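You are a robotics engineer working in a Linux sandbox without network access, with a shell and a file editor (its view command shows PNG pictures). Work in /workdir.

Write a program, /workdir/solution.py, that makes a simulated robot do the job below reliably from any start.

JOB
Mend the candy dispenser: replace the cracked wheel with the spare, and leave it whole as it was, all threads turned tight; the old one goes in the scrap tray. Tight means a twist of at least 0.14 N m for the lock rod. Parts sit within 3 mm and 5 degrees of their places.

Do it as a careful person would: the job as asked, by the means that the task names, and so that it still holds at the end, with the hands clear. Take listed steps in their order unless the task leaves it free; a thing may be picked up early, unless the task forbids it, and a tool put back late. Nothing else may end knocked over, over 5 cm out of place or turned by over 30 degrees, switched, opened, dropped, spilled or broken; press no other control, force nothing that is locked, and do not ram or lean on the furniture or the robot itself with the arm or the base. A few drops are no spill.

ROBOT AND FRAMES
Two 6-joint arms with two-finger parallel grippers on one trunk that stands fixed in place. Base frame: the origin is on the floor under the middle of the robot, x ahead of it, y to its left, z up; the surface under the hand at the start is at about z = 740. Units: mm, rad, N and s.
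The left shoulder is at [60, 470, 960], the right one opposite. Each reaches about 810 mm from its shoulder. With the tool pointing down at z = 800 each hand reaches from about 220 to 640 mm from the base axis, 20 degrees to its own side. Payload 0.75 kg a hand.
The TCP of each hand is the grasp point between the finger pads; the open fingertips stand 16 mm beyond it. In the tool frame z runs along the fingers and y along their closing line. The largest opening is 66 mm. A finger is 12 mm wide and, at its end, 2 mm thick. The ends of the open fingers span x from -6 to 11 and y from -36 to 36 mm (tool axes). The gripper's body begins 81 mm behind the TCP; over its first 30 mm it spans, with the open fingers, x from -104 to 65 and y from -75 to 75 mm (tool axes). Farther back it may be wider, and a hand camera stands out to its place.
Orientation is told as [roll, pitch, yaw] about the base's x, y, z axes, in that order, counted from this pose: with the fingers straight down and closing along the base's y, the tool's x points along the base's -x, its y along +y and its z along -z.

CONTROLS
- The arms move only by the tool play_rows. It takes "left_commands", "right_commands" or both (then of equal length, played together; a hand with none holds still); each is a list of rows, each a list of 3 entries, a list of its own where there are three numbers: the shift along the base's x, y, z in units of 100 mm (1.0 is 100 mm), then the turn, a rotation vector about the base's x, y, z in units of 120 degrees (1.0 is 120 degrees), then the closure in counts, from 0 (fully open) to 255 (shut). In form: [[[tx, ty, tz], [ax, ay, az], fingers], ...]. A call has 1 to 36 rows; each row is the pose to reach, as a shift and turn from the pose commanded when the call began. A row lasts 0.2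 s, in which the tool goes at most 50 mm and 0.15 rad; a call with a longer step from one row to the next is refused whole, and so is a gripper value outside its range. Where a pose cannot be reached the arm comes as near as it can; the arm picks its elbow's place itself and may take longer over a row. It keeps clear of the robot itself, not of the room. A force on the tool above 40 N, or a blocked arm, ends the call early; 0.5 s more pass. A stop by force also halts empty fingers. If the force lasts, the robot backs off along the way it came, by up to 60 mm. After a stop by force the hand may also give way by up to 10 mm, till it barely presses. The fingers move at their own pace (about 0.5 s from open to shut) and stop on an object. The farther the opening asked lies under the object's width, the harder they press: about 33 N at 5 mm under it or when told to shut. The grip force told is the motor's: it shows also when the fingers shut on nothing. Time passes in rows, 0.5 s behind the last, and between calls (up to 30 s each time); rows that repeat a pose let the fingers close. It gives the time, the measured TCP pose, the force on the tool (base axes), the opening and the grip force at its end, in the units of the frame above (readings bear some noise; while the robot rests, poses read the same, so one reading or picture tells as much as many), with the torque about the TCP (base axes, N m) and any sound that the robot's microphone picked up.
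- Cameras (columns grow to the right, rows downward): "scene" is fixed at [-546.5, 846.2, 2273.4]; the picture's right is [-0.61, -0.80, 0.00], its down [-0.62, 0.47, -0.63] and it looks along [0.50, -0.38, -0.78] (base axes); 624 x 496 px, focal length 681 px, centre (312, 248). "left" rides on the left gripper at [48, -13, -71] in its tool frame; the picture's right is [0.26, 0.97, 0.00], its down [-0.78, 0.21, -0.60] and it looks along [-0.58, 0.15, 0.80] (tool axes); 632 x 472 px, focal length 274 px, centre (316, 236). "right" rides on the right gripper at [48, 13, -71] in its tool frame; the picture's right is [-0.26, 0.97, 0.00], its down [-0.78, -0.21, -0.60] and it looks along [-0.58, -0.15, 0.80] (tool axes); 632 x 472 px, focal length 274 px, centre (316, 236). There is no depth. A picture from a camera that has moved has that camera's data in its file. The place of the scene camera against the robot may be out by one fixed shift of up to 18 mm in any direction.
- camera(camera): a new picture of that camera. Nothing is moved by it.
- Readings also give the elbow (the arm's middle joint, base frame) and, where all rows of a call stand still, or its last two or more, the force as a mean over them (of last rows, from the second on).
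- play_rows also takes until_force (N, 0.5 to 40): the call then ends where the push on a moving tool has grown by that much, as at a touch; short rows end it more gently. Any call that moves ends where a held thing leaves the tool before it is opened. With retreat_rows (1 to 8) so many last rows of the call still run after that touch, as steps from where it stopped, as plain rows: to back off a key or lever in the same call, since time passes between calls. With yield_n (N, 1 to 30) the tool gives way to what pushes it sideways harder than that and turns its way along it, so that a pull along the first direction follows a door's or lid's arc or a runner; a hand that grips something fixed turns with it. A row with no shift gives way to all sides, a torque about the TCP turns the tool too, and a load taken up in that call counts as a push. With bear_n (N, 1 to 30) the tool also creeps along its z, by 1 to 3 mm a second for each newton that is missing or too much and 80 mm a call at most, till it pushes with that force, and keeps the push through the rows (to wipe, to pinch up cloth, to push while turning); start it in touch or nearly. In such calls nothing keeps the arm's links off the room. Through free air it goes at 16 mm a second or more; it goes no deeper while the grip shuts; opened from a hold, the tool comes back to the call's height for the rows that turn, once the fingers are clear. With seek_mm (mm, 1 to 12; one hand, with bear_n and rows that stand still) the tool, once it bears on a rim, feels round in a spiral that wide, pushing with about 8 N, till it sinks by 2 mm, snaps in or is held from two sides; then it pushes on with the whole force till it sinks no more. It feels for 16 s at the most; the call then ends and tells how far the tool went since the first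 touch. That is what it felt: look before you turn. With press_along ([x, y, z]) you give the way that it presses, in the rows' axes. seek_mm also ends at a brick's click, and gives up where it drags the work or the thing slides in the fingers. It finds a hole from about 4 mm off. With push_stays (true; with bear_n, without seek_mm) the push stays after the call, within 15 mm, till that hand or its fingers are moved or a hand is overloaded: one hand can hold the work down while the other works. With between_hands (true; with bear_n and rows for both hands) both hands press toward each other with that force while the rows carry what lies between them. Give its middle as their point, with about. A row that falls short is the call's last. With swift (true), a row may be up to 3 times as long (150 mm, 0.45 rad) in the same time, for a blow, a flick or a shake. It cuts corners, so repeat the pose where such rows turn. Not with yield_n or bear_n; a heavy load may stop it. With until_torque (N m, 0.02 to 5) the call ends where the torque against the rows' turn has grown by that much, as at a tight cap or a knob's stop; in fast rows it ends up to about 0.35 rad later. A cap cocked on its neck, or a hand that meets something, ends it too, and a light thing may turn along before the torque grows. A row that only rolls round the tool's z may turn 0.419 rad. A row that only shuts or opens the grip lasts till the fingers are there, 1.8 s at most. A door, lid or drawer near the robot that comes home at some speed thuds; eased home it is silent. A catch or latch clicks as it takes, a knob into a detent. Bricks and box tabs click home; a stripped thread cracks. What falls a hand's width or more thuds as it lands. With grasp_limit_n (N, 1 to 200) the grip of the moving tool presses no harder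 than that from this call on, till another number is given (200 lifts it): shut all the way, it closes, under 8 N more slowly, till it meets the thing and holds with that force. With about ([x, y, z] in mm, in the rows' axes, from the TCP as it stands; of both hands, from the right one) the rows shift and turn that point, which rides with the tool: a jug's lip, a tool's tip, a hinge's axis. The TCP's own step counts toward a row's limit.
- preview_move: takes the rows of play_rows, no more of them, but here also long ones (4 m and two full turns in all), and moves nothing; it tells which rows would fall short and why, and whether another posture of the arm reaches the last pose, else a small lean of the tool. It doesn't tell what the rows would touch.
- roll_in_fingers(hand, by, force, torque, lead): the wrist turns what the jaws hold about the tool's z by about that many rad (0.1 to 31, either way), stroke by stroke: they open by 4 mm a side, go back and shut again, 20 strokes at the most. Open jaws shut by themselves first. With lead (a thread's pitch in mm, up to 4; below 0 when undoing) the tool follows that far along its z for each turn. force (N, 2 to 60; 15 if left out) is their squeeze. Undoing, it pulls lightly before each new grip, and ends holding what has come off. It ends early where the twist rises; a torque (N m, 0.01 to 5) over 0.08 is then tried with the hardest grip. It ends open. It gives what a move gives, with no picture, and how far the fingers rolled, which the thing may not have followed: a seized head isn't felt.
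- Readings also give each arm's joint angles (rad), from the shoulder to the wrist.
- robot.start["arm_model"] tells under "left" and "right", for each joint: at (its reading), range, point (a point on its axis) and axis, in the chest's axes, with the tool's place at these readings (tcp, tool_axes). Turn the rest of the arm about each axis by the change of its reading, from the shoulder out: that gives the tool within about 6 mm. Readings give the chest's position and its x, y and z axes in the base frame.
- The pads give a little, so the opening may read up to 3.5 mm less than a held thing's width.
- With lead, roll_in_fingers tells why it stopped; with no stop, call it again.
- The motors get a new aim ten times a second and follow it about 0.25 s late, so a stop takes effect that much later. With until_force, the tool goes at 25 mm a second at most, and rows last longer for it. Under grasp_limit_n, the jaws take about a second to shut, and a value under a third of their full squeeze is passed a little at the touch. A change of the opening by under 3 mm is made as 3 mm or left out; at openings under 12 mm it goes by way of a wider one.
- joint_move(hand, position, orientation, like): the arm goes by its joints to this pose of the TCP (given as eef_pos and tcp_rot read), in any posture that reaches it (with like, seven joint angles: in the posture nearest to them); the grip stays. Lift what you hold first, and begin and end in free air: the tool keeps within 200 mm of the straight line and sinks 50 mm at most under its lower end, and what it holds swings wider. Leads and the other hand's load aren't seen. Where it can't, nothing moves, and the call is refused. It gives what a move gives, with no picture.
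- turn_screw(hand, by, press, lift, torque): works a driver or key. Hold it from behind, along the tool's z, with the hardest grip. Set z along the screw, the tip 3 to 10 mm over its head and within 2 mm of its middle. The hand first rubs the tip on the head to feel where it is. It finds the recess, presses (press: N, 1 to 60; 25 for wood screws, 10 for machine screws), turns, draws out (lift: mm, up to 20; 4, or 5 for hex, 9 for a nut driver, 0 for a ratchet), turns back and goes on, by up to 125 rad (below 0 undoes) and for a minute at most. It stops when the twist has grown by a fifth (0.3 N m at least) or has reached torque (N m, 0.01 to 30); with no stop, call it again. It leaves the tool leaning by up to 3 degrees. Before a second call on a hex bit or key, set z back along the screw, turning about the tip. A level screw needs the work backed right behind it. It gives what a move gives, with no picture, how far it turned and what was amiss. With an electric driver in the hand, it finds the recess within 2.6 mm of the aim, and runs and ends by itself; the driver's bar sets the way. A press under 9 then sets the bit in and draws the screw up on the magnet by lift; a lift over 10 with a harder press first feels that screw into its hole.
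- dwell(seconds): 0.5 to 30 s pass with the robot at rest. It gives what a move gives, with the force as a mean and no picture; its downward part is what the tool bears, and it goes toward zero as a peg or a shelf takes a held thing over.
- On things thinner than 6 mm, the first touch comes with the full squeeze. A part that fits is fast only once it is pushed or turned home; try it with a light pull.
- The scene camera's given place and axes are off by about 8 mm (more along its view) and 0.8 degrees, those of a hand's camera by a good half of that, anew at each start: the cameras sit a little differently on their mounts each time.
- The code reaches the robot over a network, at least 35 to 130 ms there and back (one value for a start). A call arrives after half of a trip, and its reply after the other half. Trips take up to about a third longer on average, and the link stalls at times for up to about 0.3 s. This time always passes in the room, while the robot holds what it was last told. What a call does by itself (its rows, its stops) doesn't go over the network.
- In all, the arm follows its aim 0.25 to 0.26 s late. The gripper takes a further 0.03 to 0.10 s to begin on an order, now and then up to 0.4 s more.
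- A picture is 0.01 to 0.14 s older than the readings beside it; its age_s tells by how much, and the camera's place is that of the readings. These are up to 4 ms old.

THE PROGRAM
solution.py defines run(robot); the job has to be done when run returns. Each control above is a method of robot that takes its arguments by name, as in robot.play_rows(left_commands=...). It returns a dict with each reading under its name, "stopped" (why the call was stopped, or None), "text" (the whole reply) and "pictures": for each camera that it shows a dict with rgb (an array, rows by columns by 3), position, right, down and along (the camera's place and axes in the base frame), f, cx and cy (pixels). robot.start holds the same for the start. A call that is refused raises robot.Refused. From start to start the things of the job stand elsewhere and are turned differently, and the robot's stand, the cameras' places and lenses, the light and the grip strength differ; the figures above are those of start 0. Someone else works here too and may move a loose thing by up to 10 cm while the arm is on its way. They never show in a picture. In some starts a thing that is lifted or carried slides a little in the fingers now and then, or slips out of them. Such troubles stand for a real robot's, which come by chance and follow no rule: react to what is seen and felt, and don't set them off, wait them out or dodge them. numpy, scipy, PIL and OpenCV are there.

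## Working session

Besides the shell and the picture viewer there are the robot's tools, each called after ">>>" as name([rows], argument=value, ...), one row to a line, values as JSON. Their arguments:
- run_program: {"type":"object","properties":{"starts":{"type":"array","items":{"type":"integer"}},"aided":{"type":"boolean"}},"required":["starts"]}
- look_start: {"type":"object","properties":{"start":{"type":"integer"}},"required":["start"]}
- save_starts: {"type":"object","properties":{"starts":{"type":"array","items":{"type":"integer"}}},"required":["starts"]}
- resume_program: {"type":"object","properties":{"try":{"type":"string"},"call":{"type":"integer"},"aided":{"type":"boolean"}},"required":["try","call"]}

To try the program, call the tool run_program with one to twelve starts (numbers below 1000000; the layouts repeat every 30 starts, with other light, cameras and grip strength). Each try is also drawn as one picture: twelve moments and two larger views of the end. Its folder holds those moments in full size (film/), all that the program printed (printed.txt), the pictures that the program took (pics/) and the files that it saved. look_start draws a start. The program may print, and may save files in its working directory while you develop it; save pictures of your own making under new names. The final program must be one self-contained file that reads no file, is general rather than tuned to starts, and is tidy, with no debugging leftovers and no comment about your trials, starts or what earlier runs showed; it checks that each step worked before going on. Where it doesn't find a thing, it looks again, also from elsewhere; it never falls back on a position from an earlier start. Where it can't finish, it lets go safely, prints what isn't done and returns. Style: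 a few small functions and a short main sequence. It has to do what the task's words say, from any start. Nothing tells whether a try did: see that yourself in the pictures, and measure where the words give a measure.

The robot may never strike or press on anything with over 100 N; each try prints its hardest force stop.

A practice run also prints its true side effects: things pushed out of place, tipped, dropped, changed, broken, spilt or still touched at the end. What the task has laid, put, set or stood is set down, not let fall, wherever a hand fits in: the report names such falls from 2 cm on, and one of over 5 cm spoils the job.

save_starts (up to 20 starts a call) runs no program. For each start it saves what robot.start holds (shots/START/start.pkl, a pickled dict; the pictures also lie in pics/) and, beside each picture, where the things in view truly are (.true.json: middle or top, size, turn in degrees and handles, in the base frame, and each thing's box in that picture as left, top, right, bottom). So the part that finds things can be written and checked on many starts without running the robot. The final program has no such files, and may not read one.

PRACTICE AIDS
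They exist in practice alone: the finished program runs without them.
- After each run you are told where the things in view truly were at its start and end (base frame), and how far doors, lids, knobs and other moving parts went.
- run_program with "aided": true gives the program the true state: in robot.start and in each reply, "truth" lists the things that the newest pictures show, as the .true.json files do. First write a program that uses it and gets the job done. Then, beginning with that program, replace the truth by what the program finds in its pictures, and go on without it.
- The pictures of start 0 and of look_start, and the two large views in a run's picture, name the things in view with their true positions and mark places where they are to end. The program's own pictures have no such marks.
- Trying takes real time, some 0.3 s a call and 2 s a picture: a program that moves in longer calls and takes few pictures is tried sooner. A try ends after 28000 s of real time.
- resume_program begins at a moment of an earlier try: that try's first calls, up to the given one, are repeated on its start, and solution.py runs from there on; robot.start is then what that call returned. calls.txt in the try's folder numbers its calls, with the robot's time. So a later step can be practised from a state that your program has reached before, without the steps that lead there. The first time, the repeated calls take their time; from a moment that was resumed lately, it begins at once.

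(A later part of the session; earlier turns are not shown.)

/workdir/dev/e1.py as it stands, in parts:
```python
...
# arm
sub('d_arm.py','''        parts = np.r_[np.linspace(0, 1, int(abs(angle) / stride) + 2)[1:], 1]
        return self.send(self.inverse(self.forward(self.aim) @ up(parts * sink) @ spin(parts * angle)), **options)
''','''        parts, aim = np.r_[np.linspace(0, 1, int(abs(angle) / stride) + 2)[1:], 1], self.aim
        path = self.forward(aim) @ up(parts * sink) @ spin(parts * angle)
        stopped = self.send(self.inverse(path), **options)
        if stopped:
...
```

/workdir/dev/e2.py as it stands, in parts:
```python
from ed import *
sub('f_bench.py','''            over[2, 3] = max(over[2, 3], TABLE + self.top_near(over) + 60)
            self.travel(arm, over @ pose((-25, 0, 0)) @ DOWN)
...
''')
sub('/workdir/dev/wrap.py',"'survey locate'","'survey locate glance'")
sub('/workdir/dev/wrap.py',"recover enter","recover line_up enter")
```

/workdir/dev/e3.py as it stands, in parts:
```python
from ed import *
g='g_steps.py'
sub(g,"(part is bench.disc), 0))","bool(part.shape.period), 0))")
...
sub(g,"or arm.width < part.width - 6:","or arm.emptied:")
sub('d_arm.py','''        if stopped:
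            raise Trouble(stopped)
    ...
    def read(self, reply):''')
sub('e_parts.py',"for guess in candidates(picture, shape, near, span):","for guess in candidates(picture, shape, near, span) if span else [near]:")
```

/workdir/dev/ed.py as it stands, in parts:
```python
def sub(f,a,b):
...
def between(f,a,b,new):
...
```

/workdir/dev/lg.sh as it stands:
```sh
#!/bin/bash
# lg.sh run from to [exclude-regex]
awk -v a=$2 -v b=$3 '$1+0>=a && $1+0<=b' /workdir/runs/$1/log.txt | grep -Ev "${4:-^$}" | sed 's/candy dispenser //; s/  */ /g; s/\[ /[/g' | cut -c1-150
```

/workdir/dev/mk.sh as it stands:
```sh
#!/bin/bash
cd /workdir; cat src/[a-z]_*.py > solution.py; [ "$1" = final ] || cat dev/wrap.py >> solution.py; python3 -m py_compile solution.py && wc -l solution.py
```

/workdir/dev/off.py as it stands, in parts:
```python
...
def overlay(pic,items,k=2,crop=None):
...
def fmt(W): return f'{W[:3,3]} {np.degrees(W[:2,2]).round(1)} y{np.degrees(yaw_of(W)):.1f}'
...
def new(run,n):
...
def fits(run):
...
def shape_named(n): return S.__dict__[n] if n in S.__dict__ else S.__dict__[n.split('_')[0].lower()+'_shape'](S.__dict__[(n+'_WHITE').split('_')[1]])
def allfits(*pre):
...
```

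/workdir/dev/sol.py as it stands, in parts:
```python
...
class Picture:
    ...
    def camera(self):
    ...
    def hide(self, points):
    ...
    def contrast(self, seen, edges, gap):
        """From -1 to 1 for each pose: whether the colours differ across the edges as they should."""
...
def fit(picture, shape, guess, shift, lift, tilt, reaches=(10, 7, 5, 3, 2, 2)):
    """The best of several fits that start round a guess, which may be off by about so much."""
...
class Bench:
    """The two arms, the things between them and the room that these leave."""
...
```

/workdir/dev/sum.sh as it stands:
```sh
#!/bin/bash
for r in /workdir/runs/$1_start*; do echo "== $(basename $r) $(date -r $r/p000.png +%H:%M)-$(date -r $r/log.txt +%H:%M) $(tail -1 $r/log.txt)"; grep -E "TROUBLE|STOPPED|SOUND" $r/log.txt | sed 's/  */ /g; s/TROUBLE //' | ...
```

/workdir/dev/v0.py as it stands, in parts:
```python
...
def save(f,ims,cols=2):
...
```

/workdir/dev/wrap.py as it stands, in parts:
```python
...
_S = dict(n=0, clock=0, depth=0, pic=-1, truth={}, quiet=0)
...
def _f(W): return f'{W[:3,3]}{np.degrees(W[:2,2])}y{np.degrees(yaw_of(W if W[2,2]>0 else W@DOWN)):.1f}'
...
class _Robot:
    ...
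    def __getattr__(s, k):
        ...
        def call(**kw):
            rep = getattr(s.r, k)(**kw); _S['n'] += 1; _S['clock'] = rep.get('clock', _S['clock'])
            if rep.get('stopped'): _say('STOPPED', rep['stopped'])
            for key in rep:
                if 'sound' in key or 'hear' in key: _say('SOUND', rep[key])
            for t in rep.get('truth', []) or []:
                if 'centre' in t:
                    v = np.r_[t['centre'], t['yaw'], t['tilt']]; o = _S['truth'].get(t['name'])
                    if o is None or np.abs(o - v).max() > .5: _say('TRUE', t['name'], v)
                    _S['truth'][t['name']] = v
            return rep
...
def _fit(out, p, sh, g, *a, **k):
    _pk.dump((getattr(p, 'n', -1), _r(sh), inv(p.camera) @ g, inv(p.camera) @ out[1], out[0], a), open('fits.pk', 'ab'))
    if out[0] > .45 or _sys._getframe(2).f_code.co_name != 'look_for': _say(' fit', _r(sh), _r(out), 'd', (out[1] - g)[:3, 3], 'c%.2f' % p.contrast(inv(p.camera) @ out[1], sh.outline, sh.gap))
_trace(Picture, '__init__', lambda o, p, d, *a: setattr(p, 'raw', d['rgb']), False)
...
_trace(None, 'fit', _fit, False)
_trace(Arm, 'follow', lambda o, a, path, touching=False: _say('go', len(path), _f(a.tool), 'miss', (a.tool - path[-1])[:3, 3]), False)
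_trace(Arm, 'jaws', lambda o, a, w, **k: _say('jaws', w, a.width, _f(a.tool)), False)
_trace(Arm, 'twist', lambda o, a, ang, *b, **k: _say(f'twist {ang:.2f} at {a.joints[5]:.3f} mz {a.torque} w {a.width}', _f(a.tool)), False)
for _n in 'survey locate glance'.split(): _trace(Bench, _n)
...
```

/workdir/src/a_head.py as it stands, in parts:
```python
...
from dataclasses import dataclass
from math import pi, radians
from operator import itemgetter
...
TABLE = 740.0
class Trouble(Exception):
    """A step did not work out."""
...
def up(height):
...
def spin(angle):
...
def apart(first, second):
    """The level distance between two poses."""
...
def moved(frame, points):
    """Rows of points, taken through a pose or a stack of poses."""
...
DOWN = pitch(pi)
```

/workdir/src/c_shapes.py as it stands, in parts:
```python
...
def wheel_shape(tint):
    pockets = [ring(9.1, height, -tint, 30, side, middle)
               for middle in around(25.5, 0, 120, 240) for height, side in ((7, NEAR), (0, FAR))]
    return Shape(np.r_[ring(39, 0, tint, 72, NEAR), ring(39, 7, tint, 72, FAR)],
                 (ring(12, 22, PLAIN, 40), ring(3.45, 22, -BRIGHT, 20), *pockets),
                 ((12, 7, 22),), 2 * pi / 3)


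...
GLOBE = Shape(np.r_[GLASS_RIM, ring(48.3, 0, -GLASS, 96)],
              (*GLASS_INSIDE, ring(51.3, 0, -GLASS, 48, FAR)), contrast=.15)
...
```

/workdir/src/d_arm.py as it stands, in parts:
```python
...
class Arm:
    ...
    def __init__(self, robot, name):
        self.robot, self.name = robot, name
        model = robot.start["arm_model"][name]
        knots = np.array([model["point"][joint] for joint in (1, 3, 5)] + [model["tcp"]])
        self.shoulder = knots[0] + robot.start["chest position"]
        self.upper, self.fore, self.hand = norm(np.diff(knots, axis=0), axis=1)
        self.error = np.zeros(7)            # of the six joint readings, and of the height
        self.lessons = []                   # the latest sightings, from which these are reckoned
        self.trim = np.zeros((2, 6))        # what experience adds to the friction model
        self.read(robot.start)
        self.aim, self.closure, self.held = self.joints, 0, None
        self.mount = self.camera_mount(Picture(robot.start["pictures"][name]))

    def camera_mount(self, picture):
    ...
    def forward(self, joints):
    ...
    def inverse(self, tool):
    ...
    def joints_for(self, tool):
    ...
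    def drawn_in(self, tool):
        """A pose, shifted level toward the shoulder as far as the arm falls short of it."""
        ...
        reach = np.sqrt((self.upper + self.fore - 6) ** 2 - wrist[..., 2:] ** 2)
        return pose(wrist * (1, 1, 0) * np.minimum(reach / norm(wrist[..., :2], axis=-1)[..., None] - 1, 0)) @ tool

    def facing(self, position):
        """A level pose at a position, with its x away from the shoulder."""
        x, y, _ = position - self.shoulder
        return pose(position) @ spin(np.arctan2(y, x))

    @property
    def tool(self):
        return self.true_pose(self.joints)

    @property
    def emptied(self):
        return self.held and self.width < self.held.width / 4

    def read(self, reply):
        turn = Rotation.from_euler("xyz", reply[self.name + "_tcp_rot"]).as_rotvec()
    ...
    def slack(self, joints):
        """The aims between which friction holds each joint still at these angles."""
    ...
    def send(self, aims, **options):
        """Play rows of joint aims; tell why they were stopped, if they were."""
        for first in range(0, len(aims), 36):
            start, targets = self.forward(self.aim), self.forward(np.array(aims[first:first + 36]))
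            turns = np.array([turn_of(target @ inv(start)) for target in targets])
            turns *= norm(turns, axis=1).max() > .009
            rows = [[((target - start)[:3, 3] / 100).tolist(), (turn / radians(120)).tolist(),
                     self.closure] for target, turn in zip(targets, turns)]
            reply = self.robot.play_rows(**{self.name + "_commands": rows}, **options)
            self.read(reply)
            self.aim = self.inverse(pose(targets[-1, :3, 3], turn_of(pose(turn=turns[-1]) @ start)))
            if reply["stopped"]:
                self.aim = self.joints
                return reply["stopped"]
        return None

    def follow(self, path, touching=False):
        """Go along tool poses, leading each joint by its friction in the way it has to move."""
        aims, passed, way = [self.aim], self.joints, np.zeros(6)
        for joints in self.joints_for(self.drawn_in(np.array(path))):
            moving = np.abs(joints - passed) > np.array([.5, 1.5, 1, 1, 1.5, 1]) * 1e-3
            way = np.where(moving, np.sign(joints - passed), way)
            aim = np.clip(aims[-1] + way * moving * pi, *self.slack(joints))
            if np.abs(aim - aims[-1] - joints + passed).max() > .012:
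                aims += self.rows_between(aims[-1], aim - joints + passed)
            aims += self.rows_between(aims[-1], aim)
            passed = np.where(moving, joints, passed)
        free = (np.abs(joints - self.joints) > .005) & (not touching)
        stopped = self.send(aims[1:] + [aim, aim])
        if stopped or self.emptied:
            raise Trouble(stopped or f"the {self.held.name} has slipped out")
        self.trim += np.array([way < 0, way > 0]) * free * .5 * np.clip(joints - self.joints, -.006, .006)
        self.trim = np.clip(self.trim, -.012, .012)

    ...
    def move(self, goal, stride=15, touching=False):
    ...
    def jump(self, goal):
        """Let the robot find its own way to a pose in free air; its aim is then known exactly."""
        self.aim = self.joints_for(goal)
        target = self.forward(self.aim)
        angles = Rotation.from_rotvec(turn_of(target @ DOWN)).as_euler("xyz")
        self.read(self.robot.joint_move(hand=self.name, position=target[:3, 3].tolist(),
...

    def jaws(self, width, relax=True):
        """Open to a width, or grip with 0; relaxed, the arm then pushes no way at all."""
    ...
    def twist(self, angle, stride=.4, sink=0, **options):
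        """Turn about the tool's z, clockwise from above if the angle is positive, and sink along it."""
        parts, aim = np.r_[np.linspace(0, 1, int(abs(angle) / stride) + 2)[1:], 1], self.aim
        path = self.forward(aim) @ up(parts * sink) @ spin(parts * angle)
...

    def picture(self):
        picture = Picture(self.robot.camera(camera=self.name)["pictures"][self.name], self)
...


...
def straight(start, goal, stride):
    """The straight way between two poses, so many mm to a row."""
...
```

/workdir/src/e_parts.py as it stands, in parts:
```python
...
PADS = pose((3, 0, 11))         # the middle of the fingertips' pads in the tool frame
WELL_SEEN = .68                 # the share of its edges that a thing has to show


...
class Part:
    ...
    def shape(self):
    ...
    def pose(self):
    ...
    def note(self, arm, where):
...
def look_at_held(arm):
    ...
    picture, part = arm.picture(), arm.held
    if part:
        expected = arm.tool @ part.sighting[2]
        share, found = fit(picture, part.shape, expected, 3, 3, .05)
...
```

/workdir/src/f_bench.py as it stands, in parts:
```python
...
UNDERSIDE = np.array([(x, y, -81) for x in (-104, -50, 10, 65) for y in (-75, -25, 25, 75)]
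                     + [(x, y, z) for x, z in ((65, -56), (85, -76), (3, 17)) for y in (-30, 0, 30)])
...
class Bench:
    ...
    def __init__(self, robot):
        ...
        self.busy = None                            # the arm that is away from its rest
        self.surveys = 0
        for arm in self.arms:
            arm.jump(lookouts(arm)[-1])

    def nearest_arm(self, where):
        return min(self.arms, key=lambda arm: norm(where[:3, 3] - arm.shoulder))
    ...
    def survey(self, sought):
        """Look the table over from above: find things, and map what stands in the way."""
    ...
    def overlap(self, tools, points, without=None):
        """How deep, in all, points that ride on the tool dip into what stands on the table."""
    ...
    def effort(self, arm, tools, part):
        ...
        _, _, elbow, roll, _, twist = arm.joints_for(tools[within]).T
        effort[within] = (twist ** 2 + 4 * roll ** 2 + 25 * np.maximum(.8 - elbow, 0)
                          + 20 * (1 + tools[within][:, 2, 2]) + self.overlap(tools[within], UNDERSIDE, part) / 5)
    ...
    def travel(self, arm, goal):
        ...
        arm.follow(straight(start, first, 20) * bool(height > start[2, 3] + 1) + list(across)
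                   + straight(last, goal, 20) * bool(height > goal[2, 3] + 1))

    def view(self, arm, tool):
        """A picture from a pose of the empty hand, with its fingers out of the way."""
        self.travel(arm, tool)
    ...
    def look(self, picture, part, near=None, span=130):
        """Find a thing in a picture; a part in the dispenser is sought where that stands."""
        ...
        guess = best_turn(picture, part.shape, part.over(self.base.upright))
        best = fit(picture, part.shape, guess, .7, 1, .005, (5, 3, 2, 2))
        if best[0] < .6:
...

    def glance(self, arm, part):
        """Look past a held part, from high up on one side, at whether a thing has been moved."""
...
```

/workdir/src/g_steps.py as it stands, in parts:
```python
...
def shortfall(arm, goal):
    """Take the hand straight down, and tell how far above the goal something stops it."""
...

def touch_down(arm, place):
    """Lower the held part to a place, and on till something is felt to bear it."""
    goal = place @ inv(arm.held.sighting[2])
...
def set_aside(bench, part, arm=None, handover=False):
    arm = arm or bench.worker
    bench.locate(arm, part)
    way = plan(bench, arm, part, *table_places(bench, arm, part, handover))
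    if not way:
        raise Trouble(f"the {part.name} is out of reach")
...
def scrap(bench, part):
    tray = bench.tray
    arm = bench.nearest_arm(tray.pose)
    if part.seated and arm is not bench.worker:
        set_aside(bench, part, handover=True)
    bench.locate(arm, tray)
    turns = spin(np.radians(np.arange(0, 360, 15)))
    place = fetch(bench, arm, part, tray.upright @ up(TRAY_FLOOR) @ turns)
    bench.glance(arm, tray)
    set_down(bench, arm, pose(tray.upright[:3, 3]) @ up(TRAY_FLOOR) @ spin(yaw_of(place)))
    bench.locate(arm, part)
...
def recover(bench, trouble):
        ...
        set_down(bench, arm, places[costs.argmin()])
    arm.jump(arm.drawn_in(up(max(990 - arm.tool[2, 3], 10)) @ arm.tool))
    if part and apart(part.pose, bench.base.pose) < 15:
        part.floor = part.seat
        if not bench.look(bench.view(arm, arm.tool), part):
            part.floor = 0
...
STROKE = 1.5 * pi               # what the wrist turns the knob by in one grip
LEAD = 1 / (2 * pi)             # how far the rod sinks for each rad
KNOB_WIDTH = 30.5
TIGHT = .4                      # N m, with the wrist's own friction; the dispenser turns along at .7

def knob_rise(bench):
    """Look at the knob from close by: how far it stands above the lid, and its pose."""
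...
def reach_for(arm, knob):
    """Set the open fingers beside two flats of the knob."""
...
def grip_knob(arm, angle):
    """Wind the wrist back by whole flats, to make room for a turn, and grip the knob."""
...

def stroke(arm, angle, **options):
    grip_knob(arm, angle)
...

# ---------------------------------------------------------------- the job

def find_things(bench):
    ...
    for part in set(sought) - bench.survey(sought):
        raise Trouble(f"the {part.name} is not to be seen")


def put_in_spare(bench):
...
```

```bash
cd /workdir/dev; grep -B1 -E "fit (SEATED_)?GLOBE" ../runs/033_start16/log.txt | grep -c PIC; python3 - <<'E'
from off import *
run='033_start16'; F=fits(run); ims=[]
for n in (17,18,21):
    p=new(run,n); m,name,g,w,s,a=[f for f in F if f[0]==n and 'GLOBE' in f[1]][0]
    ims+= [cv2.resize(p.raw,(948,708)), cv2.resize(overlay(p,[(shape_named(name),p.camera@w)],k=2),(948,708),interpolation=cv2.INTER_AREA)]
save('/workdir/m.png',ims,2)
E
```

```text
1
```

View /workdir/m.png

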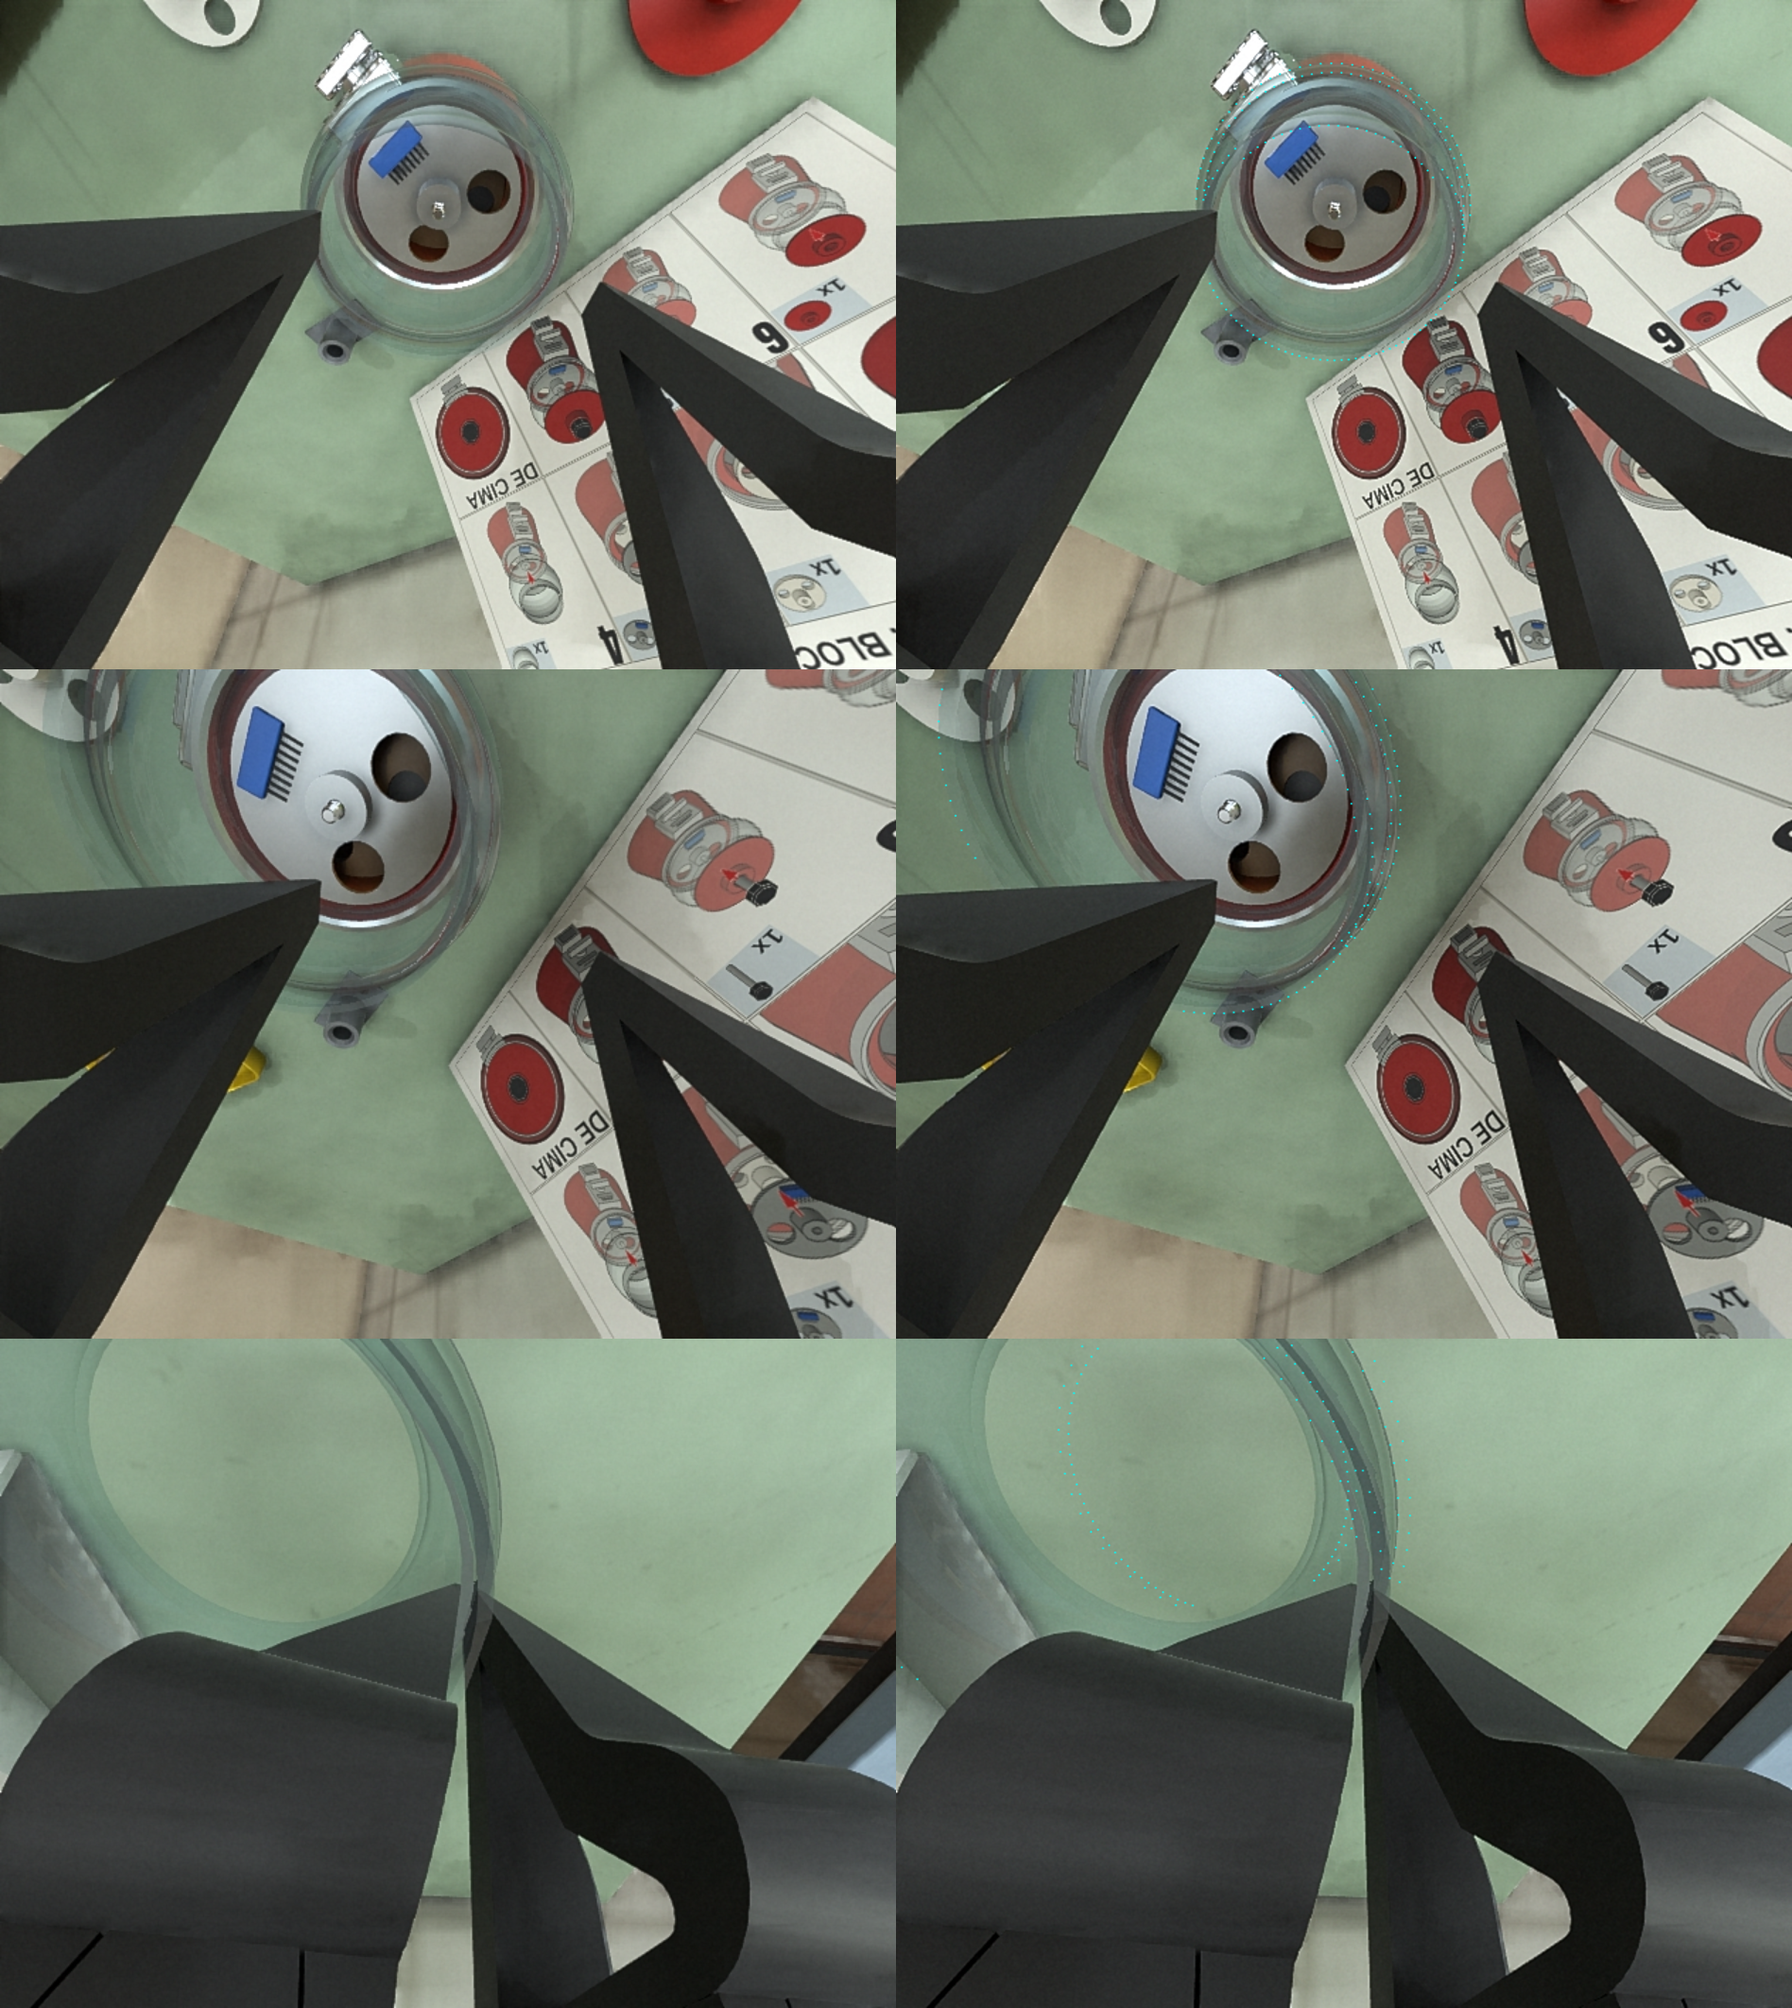

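```bash
cd /workdir; dev/lg.sh 033_start16 96 108 PIC; for s in 0; do n=$(grep -n "fit GLOBE" runs/033_start$s/log.txt | cut -d: -f1); sed -n "$((n-10)),$((n+8))p" runs/033_start$s/log.txt | sed 's/candy dispenser //; s/  */ /g' | grep -v PIC; done; dev/lg.sh 033_start16 150 172 'PIC|plan|TRAY'
```

```text
 96 208.6 fit DISC_BRIGHT (0.98 [398. 79.7 833.6][0.2 0.1]y-82.5) d [0.5 0.1 -0.4] c0.93
 96 208.6 fit SEATED_GLOBE (0.54 [397.5 79.8 833.1][0.1 0.1]y-0.0) d [-0.6 0.1 -0.9] c0.10
 96 208.6 fit SEATED_GLOBE (0.55 [396.5 79.3 829.5][1.7 0.5]y-0.0) d [-1.5 -0.4 -4.5] c0.12
 97 210.2 jaws 23.2 23.1 [444.6 96.9 954.1][0.1 -0.2]y-67.7
 98 212.8 go 7 [446.1 96.6 916.6][-1.6 -0.2]y-67.6 miss [-0.7 0.1 -0.7]
 99 214.1 TRUE globe [395. 73. 879. -80. 4.]
 99 214.1 jaws 0 4.5 [447.6 98.4 916.5][-1.5 0.1]y-67.7
 99 214.1 set_down left [500. 440. 740.][0. 0.]y60.0 
100 222.0 TRUE brush disc [393. 74. 843. -83. 0.]
100 222.0 TRUE globe [501. 432. 924. -19. 10.]
101 224.4 TRUE globe [502. 431. 827. -19. 10.]
101 224.4 go 38 [508.5 491.6 857.9][-0.3 0.6]y-7.4 miss [0.1 0.4 -0.7]
102 224.4 fit GLOBE (0.31 [501. 441.6 771.1][-0.3 1. ]y60.2) d [0.4 1.1 1.9] c0.14
103 227.2 TRUE globe [501. 431. 794. -19. 10.]
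103 227.2 go 8 [507.7 491. 824.1][-0.4 0.5]y-7.4 miss [-0.7 -0.1 -0.5]
104 228.7 TRUE globe [501. 430. 791. -19. 11.]
104 228.7 go 3 [507.6 490.7 821.3][-0.5 0.5]y-7.3 miss [-0.8 -0.4 -0.3]
105 230.3 TRUE globe [502. 431. 791. -19. 11.]
105 230.3 go 3 [508.6 491.2 820.9][-0.4 0.4]y-7.6 miss [0.3 0. 2.3]
106 231.9 TRUE globe [503. 431. 791. -19. 11.]
106 231.9 go 3 [509.9 491.8 820.5][0.1 0.5]y-7.6 miss [1.5 0.7 4.9]
107 233.3 TRUE globe [504. 438. 782. -19. 0.]
107 233.3 jaws 23.2 23.4 [509. 491.8 818.4][-0.1 0.6]y-7.6
108 235.4 go 5 [509.1 491.7 850. ][0. 0.5]y-7.6 miss [0.1 0.1 1.1]
108 235.4 set_aside brush disc 
108 235.4 locate left brush disc 
 89 197.3 fit SEATED_GLOBE (0.87 [289.4 209.6 833.5][0.1 0.1]y-0.0) d [-1.4 -0.5 -0.5] c0.26
 90 198.9 jaws 23.2 23.2 [325.7 243.3 953.4][-0.1 -0.2]y-45.1
 91 201.3 go 6 [327.4 243.4 923.2][-0.3 -0. ]y-45.0 miss [0.2 0.2 0.3]
 92 202.7 TRUE globe [301. 213. 876. -32. 0.]
 92 202.7 jaws 0 2.1 [327. 243.7 922.7][-0.4 0. ]y-44.6
 92 202.7 set_down left [280. 600. 740.][0. 0.]y90.0 
 93 210.6 TRUE globe [285. 600. 824. 57. 1.]
 94 212.1 TRUE globe [285. 601. 805. 57. 1.]
 94 212.1 go 36 [245.2 636.2 859.2][-0.4 -0.1]y45.5 miss [-0.9 -1.3 -0.1]
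 95 212.1 fit GLOBE (0.89 [275.3 599.9 762.5][ 0.6 -0.9]y90.1) d [-3.5 0.8 -7.1] c0.36
 96 214.7 TRUE globe [289. 601. 782. 57. 0.]
 96 214.7 go 7 [248. 638. 835.][ 0.3 -0.6]y45.3 miss [-0.9 0.2 3.3]
 97 216.0 jaws 23.2 23.0 [247.5 638.3 835.4][ 0.1 -0.4]y45.2
 98 218.2 go 5 [247.7 639.9 866.3][ 0.3 -0.5]y45.0 miss [0.2 1.4 0.4]
 98 218.2 set_aside brush disc 
 98 218.2 locate left brush disc 
 99 226.1 go 32 [274.9 229.6 962.5][0. 0.1]y-48.4 miss [ 0.7 0.8 -0.5]
100 227.5 jaws 66.0 65.9 [275.6 229.4 962.7][ 0.1 -0. ]y-48.3
150 337.3 go 3 [314.7 -75.9 779.9][-0. -0.]y-10.2 miss [1.5 -1.4 -1.1]
151 339.2 go 4 [315. -75.4 767.1][0.1 0.2]y-10.3 miss [1.7 -0.8 1.1]
152 341.0 go 3 [314.8 -74.6 780.4][0.3 0.3]y-10.3 miss [1.5 -0.1 -0.6]
153 343.0 go 4 [314. -75. 765.8][0.3 0.4]y-10.4 miss [0.7 -0.4 -0.2]
154 344.4 TRUE cracked wheel [296. -65. 751. -84. 0.]
154 344.4 jaws 0 22.2 [314.8 -74.6 766.4][0.4 0.4]y-10.3
154 344.4 fetch -> [362.5 -255.3 744. ][0. 0.]y76.8
154 344.4 glance right scrap tray 
155 346.6 STOPPED stopped in row 6 (right hand): the held thing left the tool; the commanded pose is now the measured one
155 346.6 TRUE cracked wheel [299. -63. 751. -79. 0.]
155 346.6 TROUBLE stopped in row 6 (right hand): the held thing left the tool; the commanded pose is now the measured one
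155 346.6 recover stopped in row 6 (right hand): the held thing left the tool; the commanded pose is now the measured one 
156 348.1 jaws 41.3 41.7 [317.4 -70.4 850.8][1. 1.4]y-10.5
157 350.3 go 5 [320.1 -66.6 896.8][2.2 3.2]y-10.5 miss [3.3 4.6 14. ]
158 351.4 scrap cracked wheel 
158 351.4 locate right scrap tray 
159 356.6 go 19 [339.7 -269.1 872.2][-0. 0.3]y36.0 miss [-2.3 -1.6 -0.8]
160 358.0 jaws 66.0 65.7 [340. -268.5 871.8][0. 0.3]y36.1
161 358.0 fetch right cracked wheel <24> 
161 358.0 locate right cracked wheel 
162 362.8 go 15 [299.6 -91.1 950.2][0.2 -0.1]y57.6 miss [-0.2 0.5 -0.8]
163 362.8 fit WHEEL_BROWN (0.91 [312.9 -71.7 742.1][-0.2 0.4]y39.6) d [-0.3 -1.2 2.1] c0.89
163 362.8 pick right cracked wheel [-0.4 -0.1 26.4][15.6 6.5]y22.5 
164 368.4 go 18 [306.8 -81.7 798.8][7.8 14.4]y62.0 miss [-1. -1.8 -0.2]
165 368.4 fit WHEEL_BROWN (0.90 [315. -71.9 739.3][-0.1 0.1]y38.9) d [2.5 -0.4 -0.7] c0.66
166 369.9 jaws 41.3 41.7 [306.8 -82.1 799.2][8. 14.6]y61.8
167 372.5 go 7 [313.5 -73.5 766.1][8.1 14.9]y61.0 miss [-1. -0.4 0.1]
168 373.9 TRUE cracked wheel [298. -63. 751. -79. 0.]
168 373.9 jaws 0 22.8 [314.2 -73. 766.3][8.3 15. ]y61.0
168 373.9 fetch -> [363. -253.6 744. ][0. 0.]y17.2
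168 373.9 glance right scrap tray 
169 381.7 TRUE cracked wheel [482. -467. 1025. -111. 18.]
170 382.4 go 33 [491.8 -476.6 1039.8][-0. -0.3]y35.8 miss [0.4 1.2 -0.2]
171 382.4 fit WHEEL_BROWN (0.83 [485.6 -481.2 1014.3][14.2 10.2]y6.1) d [-0.2 0.1 -0. ] c0.78
171 382.4 set_down right [362.4 -254.1 744. ][0. 0.]y17.2 
172 389.2 TRUE cracked wheel [349. -243. 784. -108. 0.]
172 389.2 go 26 [359.6 -253.7 800.8][12.3 12.3]y46.2 miss [-2.4 0.7 0.1]
```

```bash
cd /workdir/dev; cat > e4.py <<'E'
from ed import *
g='g_steps.py'; d='d_arm.py'; f='f_bench.py'; e='e_parts.py'
sub('c_shapes.py',"((12, 7, 22),), 2 * pi / 3)","((12, 7, 22),), 2 * pi / 3, contrast=.25)")
between(d,"        parts, aim = np.r_[np.linspace(0, 1, int(abs(angle)","    def picture",'''        parts = np.r_[np.linspace(0, 1, int(abs(angle) / stride) + 2)[1:], 1]
        path = self.forward(self.aim) @ up(parts * sink) @ spin(parts * angle)
        return self.send(self.inverse(path), **options)

''')
sub(d,"                self.aim = self.joints\n","                self.aim, self.adrift = self.slack(self.joints).mean(0), True\n")
sub(d,"        self.aim, self.closure, self.held = self.joints, 0, None\n","""        self.aim, self.closure, self.held = self.joints, 0, None
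        self.adrift = True                  # whether the aim is only a guess, as after a stop
""")
sub(d,"        self.aim = self.joints_for(goal)\n","        self.aim, self.adrift = self.slack(self.joints_for(self.drawn_in(goal))).mean(0), False\n")
sub(d,"& (not touching)","& (not touching and not self.adrift)")
sub(f,'''                   + straight(last, goal, 20) * bool(height > goal[2, 3] + 1))
''','''                   + straight(last, goal, 20) * bool(height > goal[2, 3] + 1))
        if arm.adrift:
            arm.jump(goal)
''')
sub(g,"    arm.jump(arm.drawn_in(up(max(990 - arm.tool[2, 3], 10)) @ arm.tool))\n","")
sub(g,'''        if not bench.look(bench.view(arm, arm.tool), part):''','''        if not bench.look(bench.view(arm, bench.view_of(arm, part)), part):''')
between(f,"        best = fit(picture, part.shape, guess, .7","    def glance",'''        share, found = fit(picture, part.shape, guess, .7, 1, .005, (5, 3, 2, 2))
        if share < FAIRLY_SEEN:
            share, askew = fit(picture, part.shape, guess, 3, 4, .05)
            found = askew if share > WELL_SEEN else found
        part.note(picture.arm, found)
        return share > FAIRLY_SEEN or not span

    def view_of(self, arm, part):
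        """The pose from which a hand's camera has a good view of a thing."""
        x, y, _ = (self.base if part.seated else part).pose[:3, 3]
        over = arm.facing((x, y, TABLE + min(part.floor + part.top / 2 + 120, 290)))
        views = up(np.arange(0, 101, 10)) @ over @ pose((-25, 0, 0)) @ DOWN
        return views[self.overlap(views, UNDERSIDE).argmin()]

    def locate(self, arm, part):
        """Bring an empty hand over a thing and find it, if need be by looking everywhere."""
        for _ in range(3):
            if self.look(self.view(arm, self.view_of(arm, part)), part):
                if apart(arm.tool, arm.drawn_in(self.view_of(arm, part))) < 30:
                    return
            elif not (self.look(self.view(arm, arm.tool @ pose((0, 20, -25))), part)
                      or self.survey([part])):
                break
        raise Trouble(f"the {part.name} is not to be seen")

''')
sub(f,"            share, askew = fit(picture, part.shape, guess, 3, 4, .05)\n            found = askew if share > WELL_SEEN else found\n",
"            askew = fit(picture, part.shape, guess, 3, 4, .05)\n            share, found = askew if askew[0] > WELL_SEEN else (share, found)\n")
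between(f,"    def nearest_arm","    @property\n    def marker",'''    def nearest_arm(self, part, away_from):
        """The arm that is handiest for a thing; in doubt, the one farther from another thing."""
        return min(self.arms, key=lambda arm: norm(part.pose[:3, 3] - arm.shoulder)
                   - .3 * norm(away_from.pose[:3, 3] - arm.shoulder))

''')
sub(f,"        self.surveys = 0\n","        self.worker = None                          # the arm that works on the dispenser\n        self.surveys = 0\n")
sub(f,"25 * np.maximum(.8 - elbow, 0)","25 * np.abs(elbow - elbow.clip(.8, 2.1))")
sub(g,"bench.nearest_arm(tray.pose)","bench.nearest_arm(tray, bench.base)")
sub(g,'''        raise Trouble(f"the {part.name} is not to be seen")
''','''        raise Trouble(f"the {part.name} is not to be seen")
    bench.worker = bench.nearest_arm(bench.base, bench.tray)
''')
sub(g,"    bench.glance(arm, tray)\n","")
sub(g,"    bench.locate(arm, part)\n    bench.locate(arm, tray)\n","    bench.locate(arm, tray)\n    bench.locate(arm, part)\n")
sub(g,'''    touch_down(arm, place)
    part.floor = round''','''    if shortfall(arm, up(10) @ place @ inv(part.sighting[2])) > 6:
        raise Trouble(f"something is in the way of the {part.name}")
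    touch_down(arm, place)
    part.floor = round''')
sub(e,"WELL_SEEN = .68                 # the share of its edges that a thing has to show\n","""WELL_SEEN = .68                 # the share of its edges that a thing has to show to be found
FAIRLY_SEEN = .6                # the same where it is known to be
SLIPS = PADS @ np.array([pose((0, 0, slide), (x, y, 0)) for slide in (0, 3, 6, 9)
                         for x, y in product(np.linspace(-.3, .3, 21), repeat=2)]) @ inv(PADS)
""")
sub('a_head.py',"from math import","from itertools import product\nfrom math import")
between(e,"    if part:\n        expected",None,'''    expected, slipped = arm.tool @ part.sighting[2], arm.tool @ SLIPS @ part.sighting[2]
    share, found = fit(picture, part.shape, expected, 3, 3, .05)
    if share < WELL_SEEN:
        likely = slipped[picture.contrast(inv(picture.camera) @ slipped, part.shape.edges, 1.5).argmax()]
        share, found = max((share, found), fit(picture, part.shape, likely, 3, 3, .05), key=itemgetter(0))
    part.note(arm, found if share > FAIRLY_SEEN else expected)
    if part.shapes[0] is not GLOBE:
        picture.hide(moved(inv(picture.camera) @ part.pose, part.shape.outline["at"]))
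    return picture


''')
between(g,"def stroke(arm","# ---------------------------------------------------------------- the job",'''def free_knob(arm):
    arm.jaws(KNOB_WIDTH + 18, relax=False)


def undoing_stroke(arm, rise):
    """Turn the knob back: gently while it is tight, and only after a trial near the thread's end."""
    grip_knob(arm, -STROKE)
    trial = .07 if rise > .5 else .6
    arm.twist(-trial, stride=.04)
    if rise > FREE_RISE - 1.5 and arm.torque < -.3:
        arm.twist(trial)
    else:
        arm.twist(trial - STROKE, sink=-STROKE * LEAD)
    free_knob(arm)


def running_stroke(arm):
    """Turn the knob on briskly; tells whether it ran freely."""
    grip_knob(arm, STROKE)
    stopped = arm.twist(STROKE, sink=STROKE * LEAD, until_torque=.3)
    free_knob(arm)
    return not stopped


def feeling_stroke(arm):
    """Turn the knob on slowly, and by small steps where it goes hard; tells whether it got tight."""
    grip_knob(arm, STROKE)
    hard_steps = 0
    for _ in range(60):
        tight = arm.torque >= TIGHT or hard_steps >= 8
        if tight or arm.joints[5] > STROKE / 2 - .2:
            break
        if arm.torque < .15:
            arm.twist(min(STROKE / 2 - arm.joints[5], 2.6), stride=.08, until_torque=.18)
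        arm.twist(.04)
        hard_steps += arm.torque > .25
    free_knob(arm)
    return tight


def take_off_lid(bench):
    """Undo the rod till it stands loose in the lid, and set the two aside."""
    arm = bench.worker
    if bench.lid.seated:
        rise, knob = knob_rise(bench)
        reach_for(arm, knob)
        for done in range(max(round((FREE_RISE - rise) / (STROKE * LEAD)), 1)):
            undoing_stroke(arm, rise + done * STROKE * LEAD)
        arm.move(up(35) @ arm.tool)
    set_aside(bench, bench.lid)


def tighten_rod(bench):
    arm = bench.worker
    rise, knob = knob_rise(bench)
    reach_for(arm, knob)
    for _ in range(min(int((rise - .7) / (STROKE * LEAD)), 6)):
        if not running_stroke(arm):
            break
    tight = any(feeling_stroke(arm) for _ in range(5))
    arm.move(up(35) @ arm.tool)
    if not tight or knob_rise(bench)[0] > 2:
        raise Trouble("the rod does not get tight")


''')
sub(g,"TIGHT = .4                      # N m","FREE_RISE = 5.8                 # how far the knob stands above the lid when the rod is undone\nTIGHT = .35                     # N m")
w='/workdir/dev/wrap.py'
sub(w,"_S['clock'] = rep.get('clock', _S['clock'])","_S['clock'] = rep.get('clock', _S['clock']); _S['rep'] = rep")
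sub(w,"(a.tool - path[-1])[:3, 3]), False)","(a.tool - path[-1])[:3, 3], 'F%.0f' % norm(_S['rep'][a.name + '_ft_force'])), False)")
sub(w,"a.width, _f(a.tool)), False)\n_trace(Arm, 'twist'","a.width, _f(a.tool), 'F%.0f' % norm(_S['rep'][a.name + '_ft_force'])), False)\n_trace(Arm, 'twist'")
sub(w,"if out[0] > .45 or _sys._getframe(2).f_code.co_name != 'look_for'","if out[0] > .45 or a[0] < 4")
E
python3 e4.py; cat > t3.py <<'E'
from off import *
import time
for run,m,name,g,w,s,a in allfits('032','033'):
    if a==(3,3,.05) and s<.7 and 'SEATED' not in name:
        p=new(run,m); sh=shape_named(name.replace('RED','BROWN')); t=time.time(); slipped=p.tool@SLIPS@inv(p.tool)@p.camera@g
        likely=slipped[p.contrast(inv(p.camera)@slipped,sh.edges,1.5).argmax()]; s2,f=fit(p,sh,likely,3,3,.05); s1,f1=fit(p,sh,p.camera@g,3,3,.05)
        print(run,m,name,round(s,2),round(s1,2),fmt(inv(p.camera@g)@f1),'|',round(s2,2),fmt(inv(p.camera@g)@f),round(time.time()-t,1))
E
python3 t3.py
```

```text
032_start0 15 GLOBE 0.67 0.91 [-0.88  2.77  0.  ] [-0.1  0.3] y0.0 | 0.9 [-0.88  2.77  0.  ] [-0.1  0.3] y0.0 0.2
032_start1 15 GLOBE 0.64 0.86 [-1.02  0.89  1.02] [-0.3  0.9] y0.0 | 0.86 [-1.02  0.89  1.03] [-0.3  0.9] y0.0 0.3
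032_start16 15 GLOBE 0.66 0.79 [2.32 0.9  0.32] [-0.1 -0.1] y-0.0 | 0.79 [2.32 0.9  0.32] [-0.1 -0.1] y0.0 0.3
032_start2 15 GLOBE 0.62 0.79 [-1.76  0.42  5.63] [-0.   0.6] y0.0 | 0.47 [-0.92  1.33  2.66] [-0.4 -0.2] y-0.0 0.3
032_start5 17 GLOBE 0.68 0.84 [ 1.82  1.04 -0.17] [-0.1 -0.3] y-0.0 | 0.84 [ 1.79  1.08 -0.03] [-0.2 -0.4] y-0.0 0.3
032_start5 36 WHEEL_RED 0.65 0.75 [ 0.01 -0.15  0.34] [ 0.1 -0.1] y0.4 | 0.31 [3.06 5.42 0.91] [ -8.  -14.2] y11.2 0.3
032_start8 15 GLOBE 0.66 0.72 [ 1.48 -0.86  0.24] [0.  0.5] y-0.0 | 0.73 [ 1.47 -0.87  0.2 ] [0.  0.5] y-0.0 0.3
032_start8 24 WHEEL_RED 0.68 0.7 [-0.14  0.03  0.1 ] [ 0.6 -0.3] y1.2 | 0.69 [-0.23  0.07  0.26] [ 1.3 -0.8] y1.3 0.3
033_start1 19 GLOBE 0.7 0.7 [2.1  0.71 0.09] [-0.2  0.1] y0.0 | 0.7 [2.11 0.7  0.07] [-0.2  0.1] y-0.0 0.4
033_start16 21 GLOBE 0.31 0.31 [1.14 0.17 1.91] [0.9 0.6] y-0.0 | 0.89 [-8.95 -4.73 15.94] [9.7 4.5] y-0.4 0.3
033_start6 25 WHEEL_BROWN 0.7 0.7 [ -0.19   0.33 -13.15] [0.3 1.1] y-0.1 | 0.78 [  0.31   0.46 -13.91] [0.1 0.6] y-0.2 0.3
033_start7 19 GLOBE 0.68 0.68 [2.82 0.1  0.18] [-0.2 -0.3] y-0.0 | 0.26 [ 16.06  -0.39 -14.84] [-13.5   0.2] y-0.4 0.3
033_start7 30 WHEEL_BROWN 0.67 0.67 [-0.05 -0.    0.03] [ 0.2 -0. ] y-1.3 | 0.67 [-0.06  0.    0.04] [ 0.2 -0. ] y-1.3 0.3
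033_start8 30 WHEEL_BROWN 0.66 0.66 [ 0.1  -0.11 -0.07] [-0.5  0.5] y-0.1 | 0.62 [ 0.03 -0.04  0.08] [-0. -0.] y-0.1 0.3
```

```bash
cd /workdir; sed -i 's/for slide in (0, 3, 6, 9)/for slide in range(0, 15, 3)/' src/e_parts.py; sed -i 's/    for _ in range(6):\n        try/X/' src/g_steps.py; cat >> dev/wrap.py <<'E'
_survey = Bench.survey
def _limited(self, sought):
    if self.surveys >= 3: raise RuntimeError('too many surveys (dev limit)')
    return _survey(self, sought)
Bench.survey = _limited
E
dev/mk.sh; python3 -m pyflakes solution.py
```

```text
1273 solution.py
python3.13: No module named pyflakes
```

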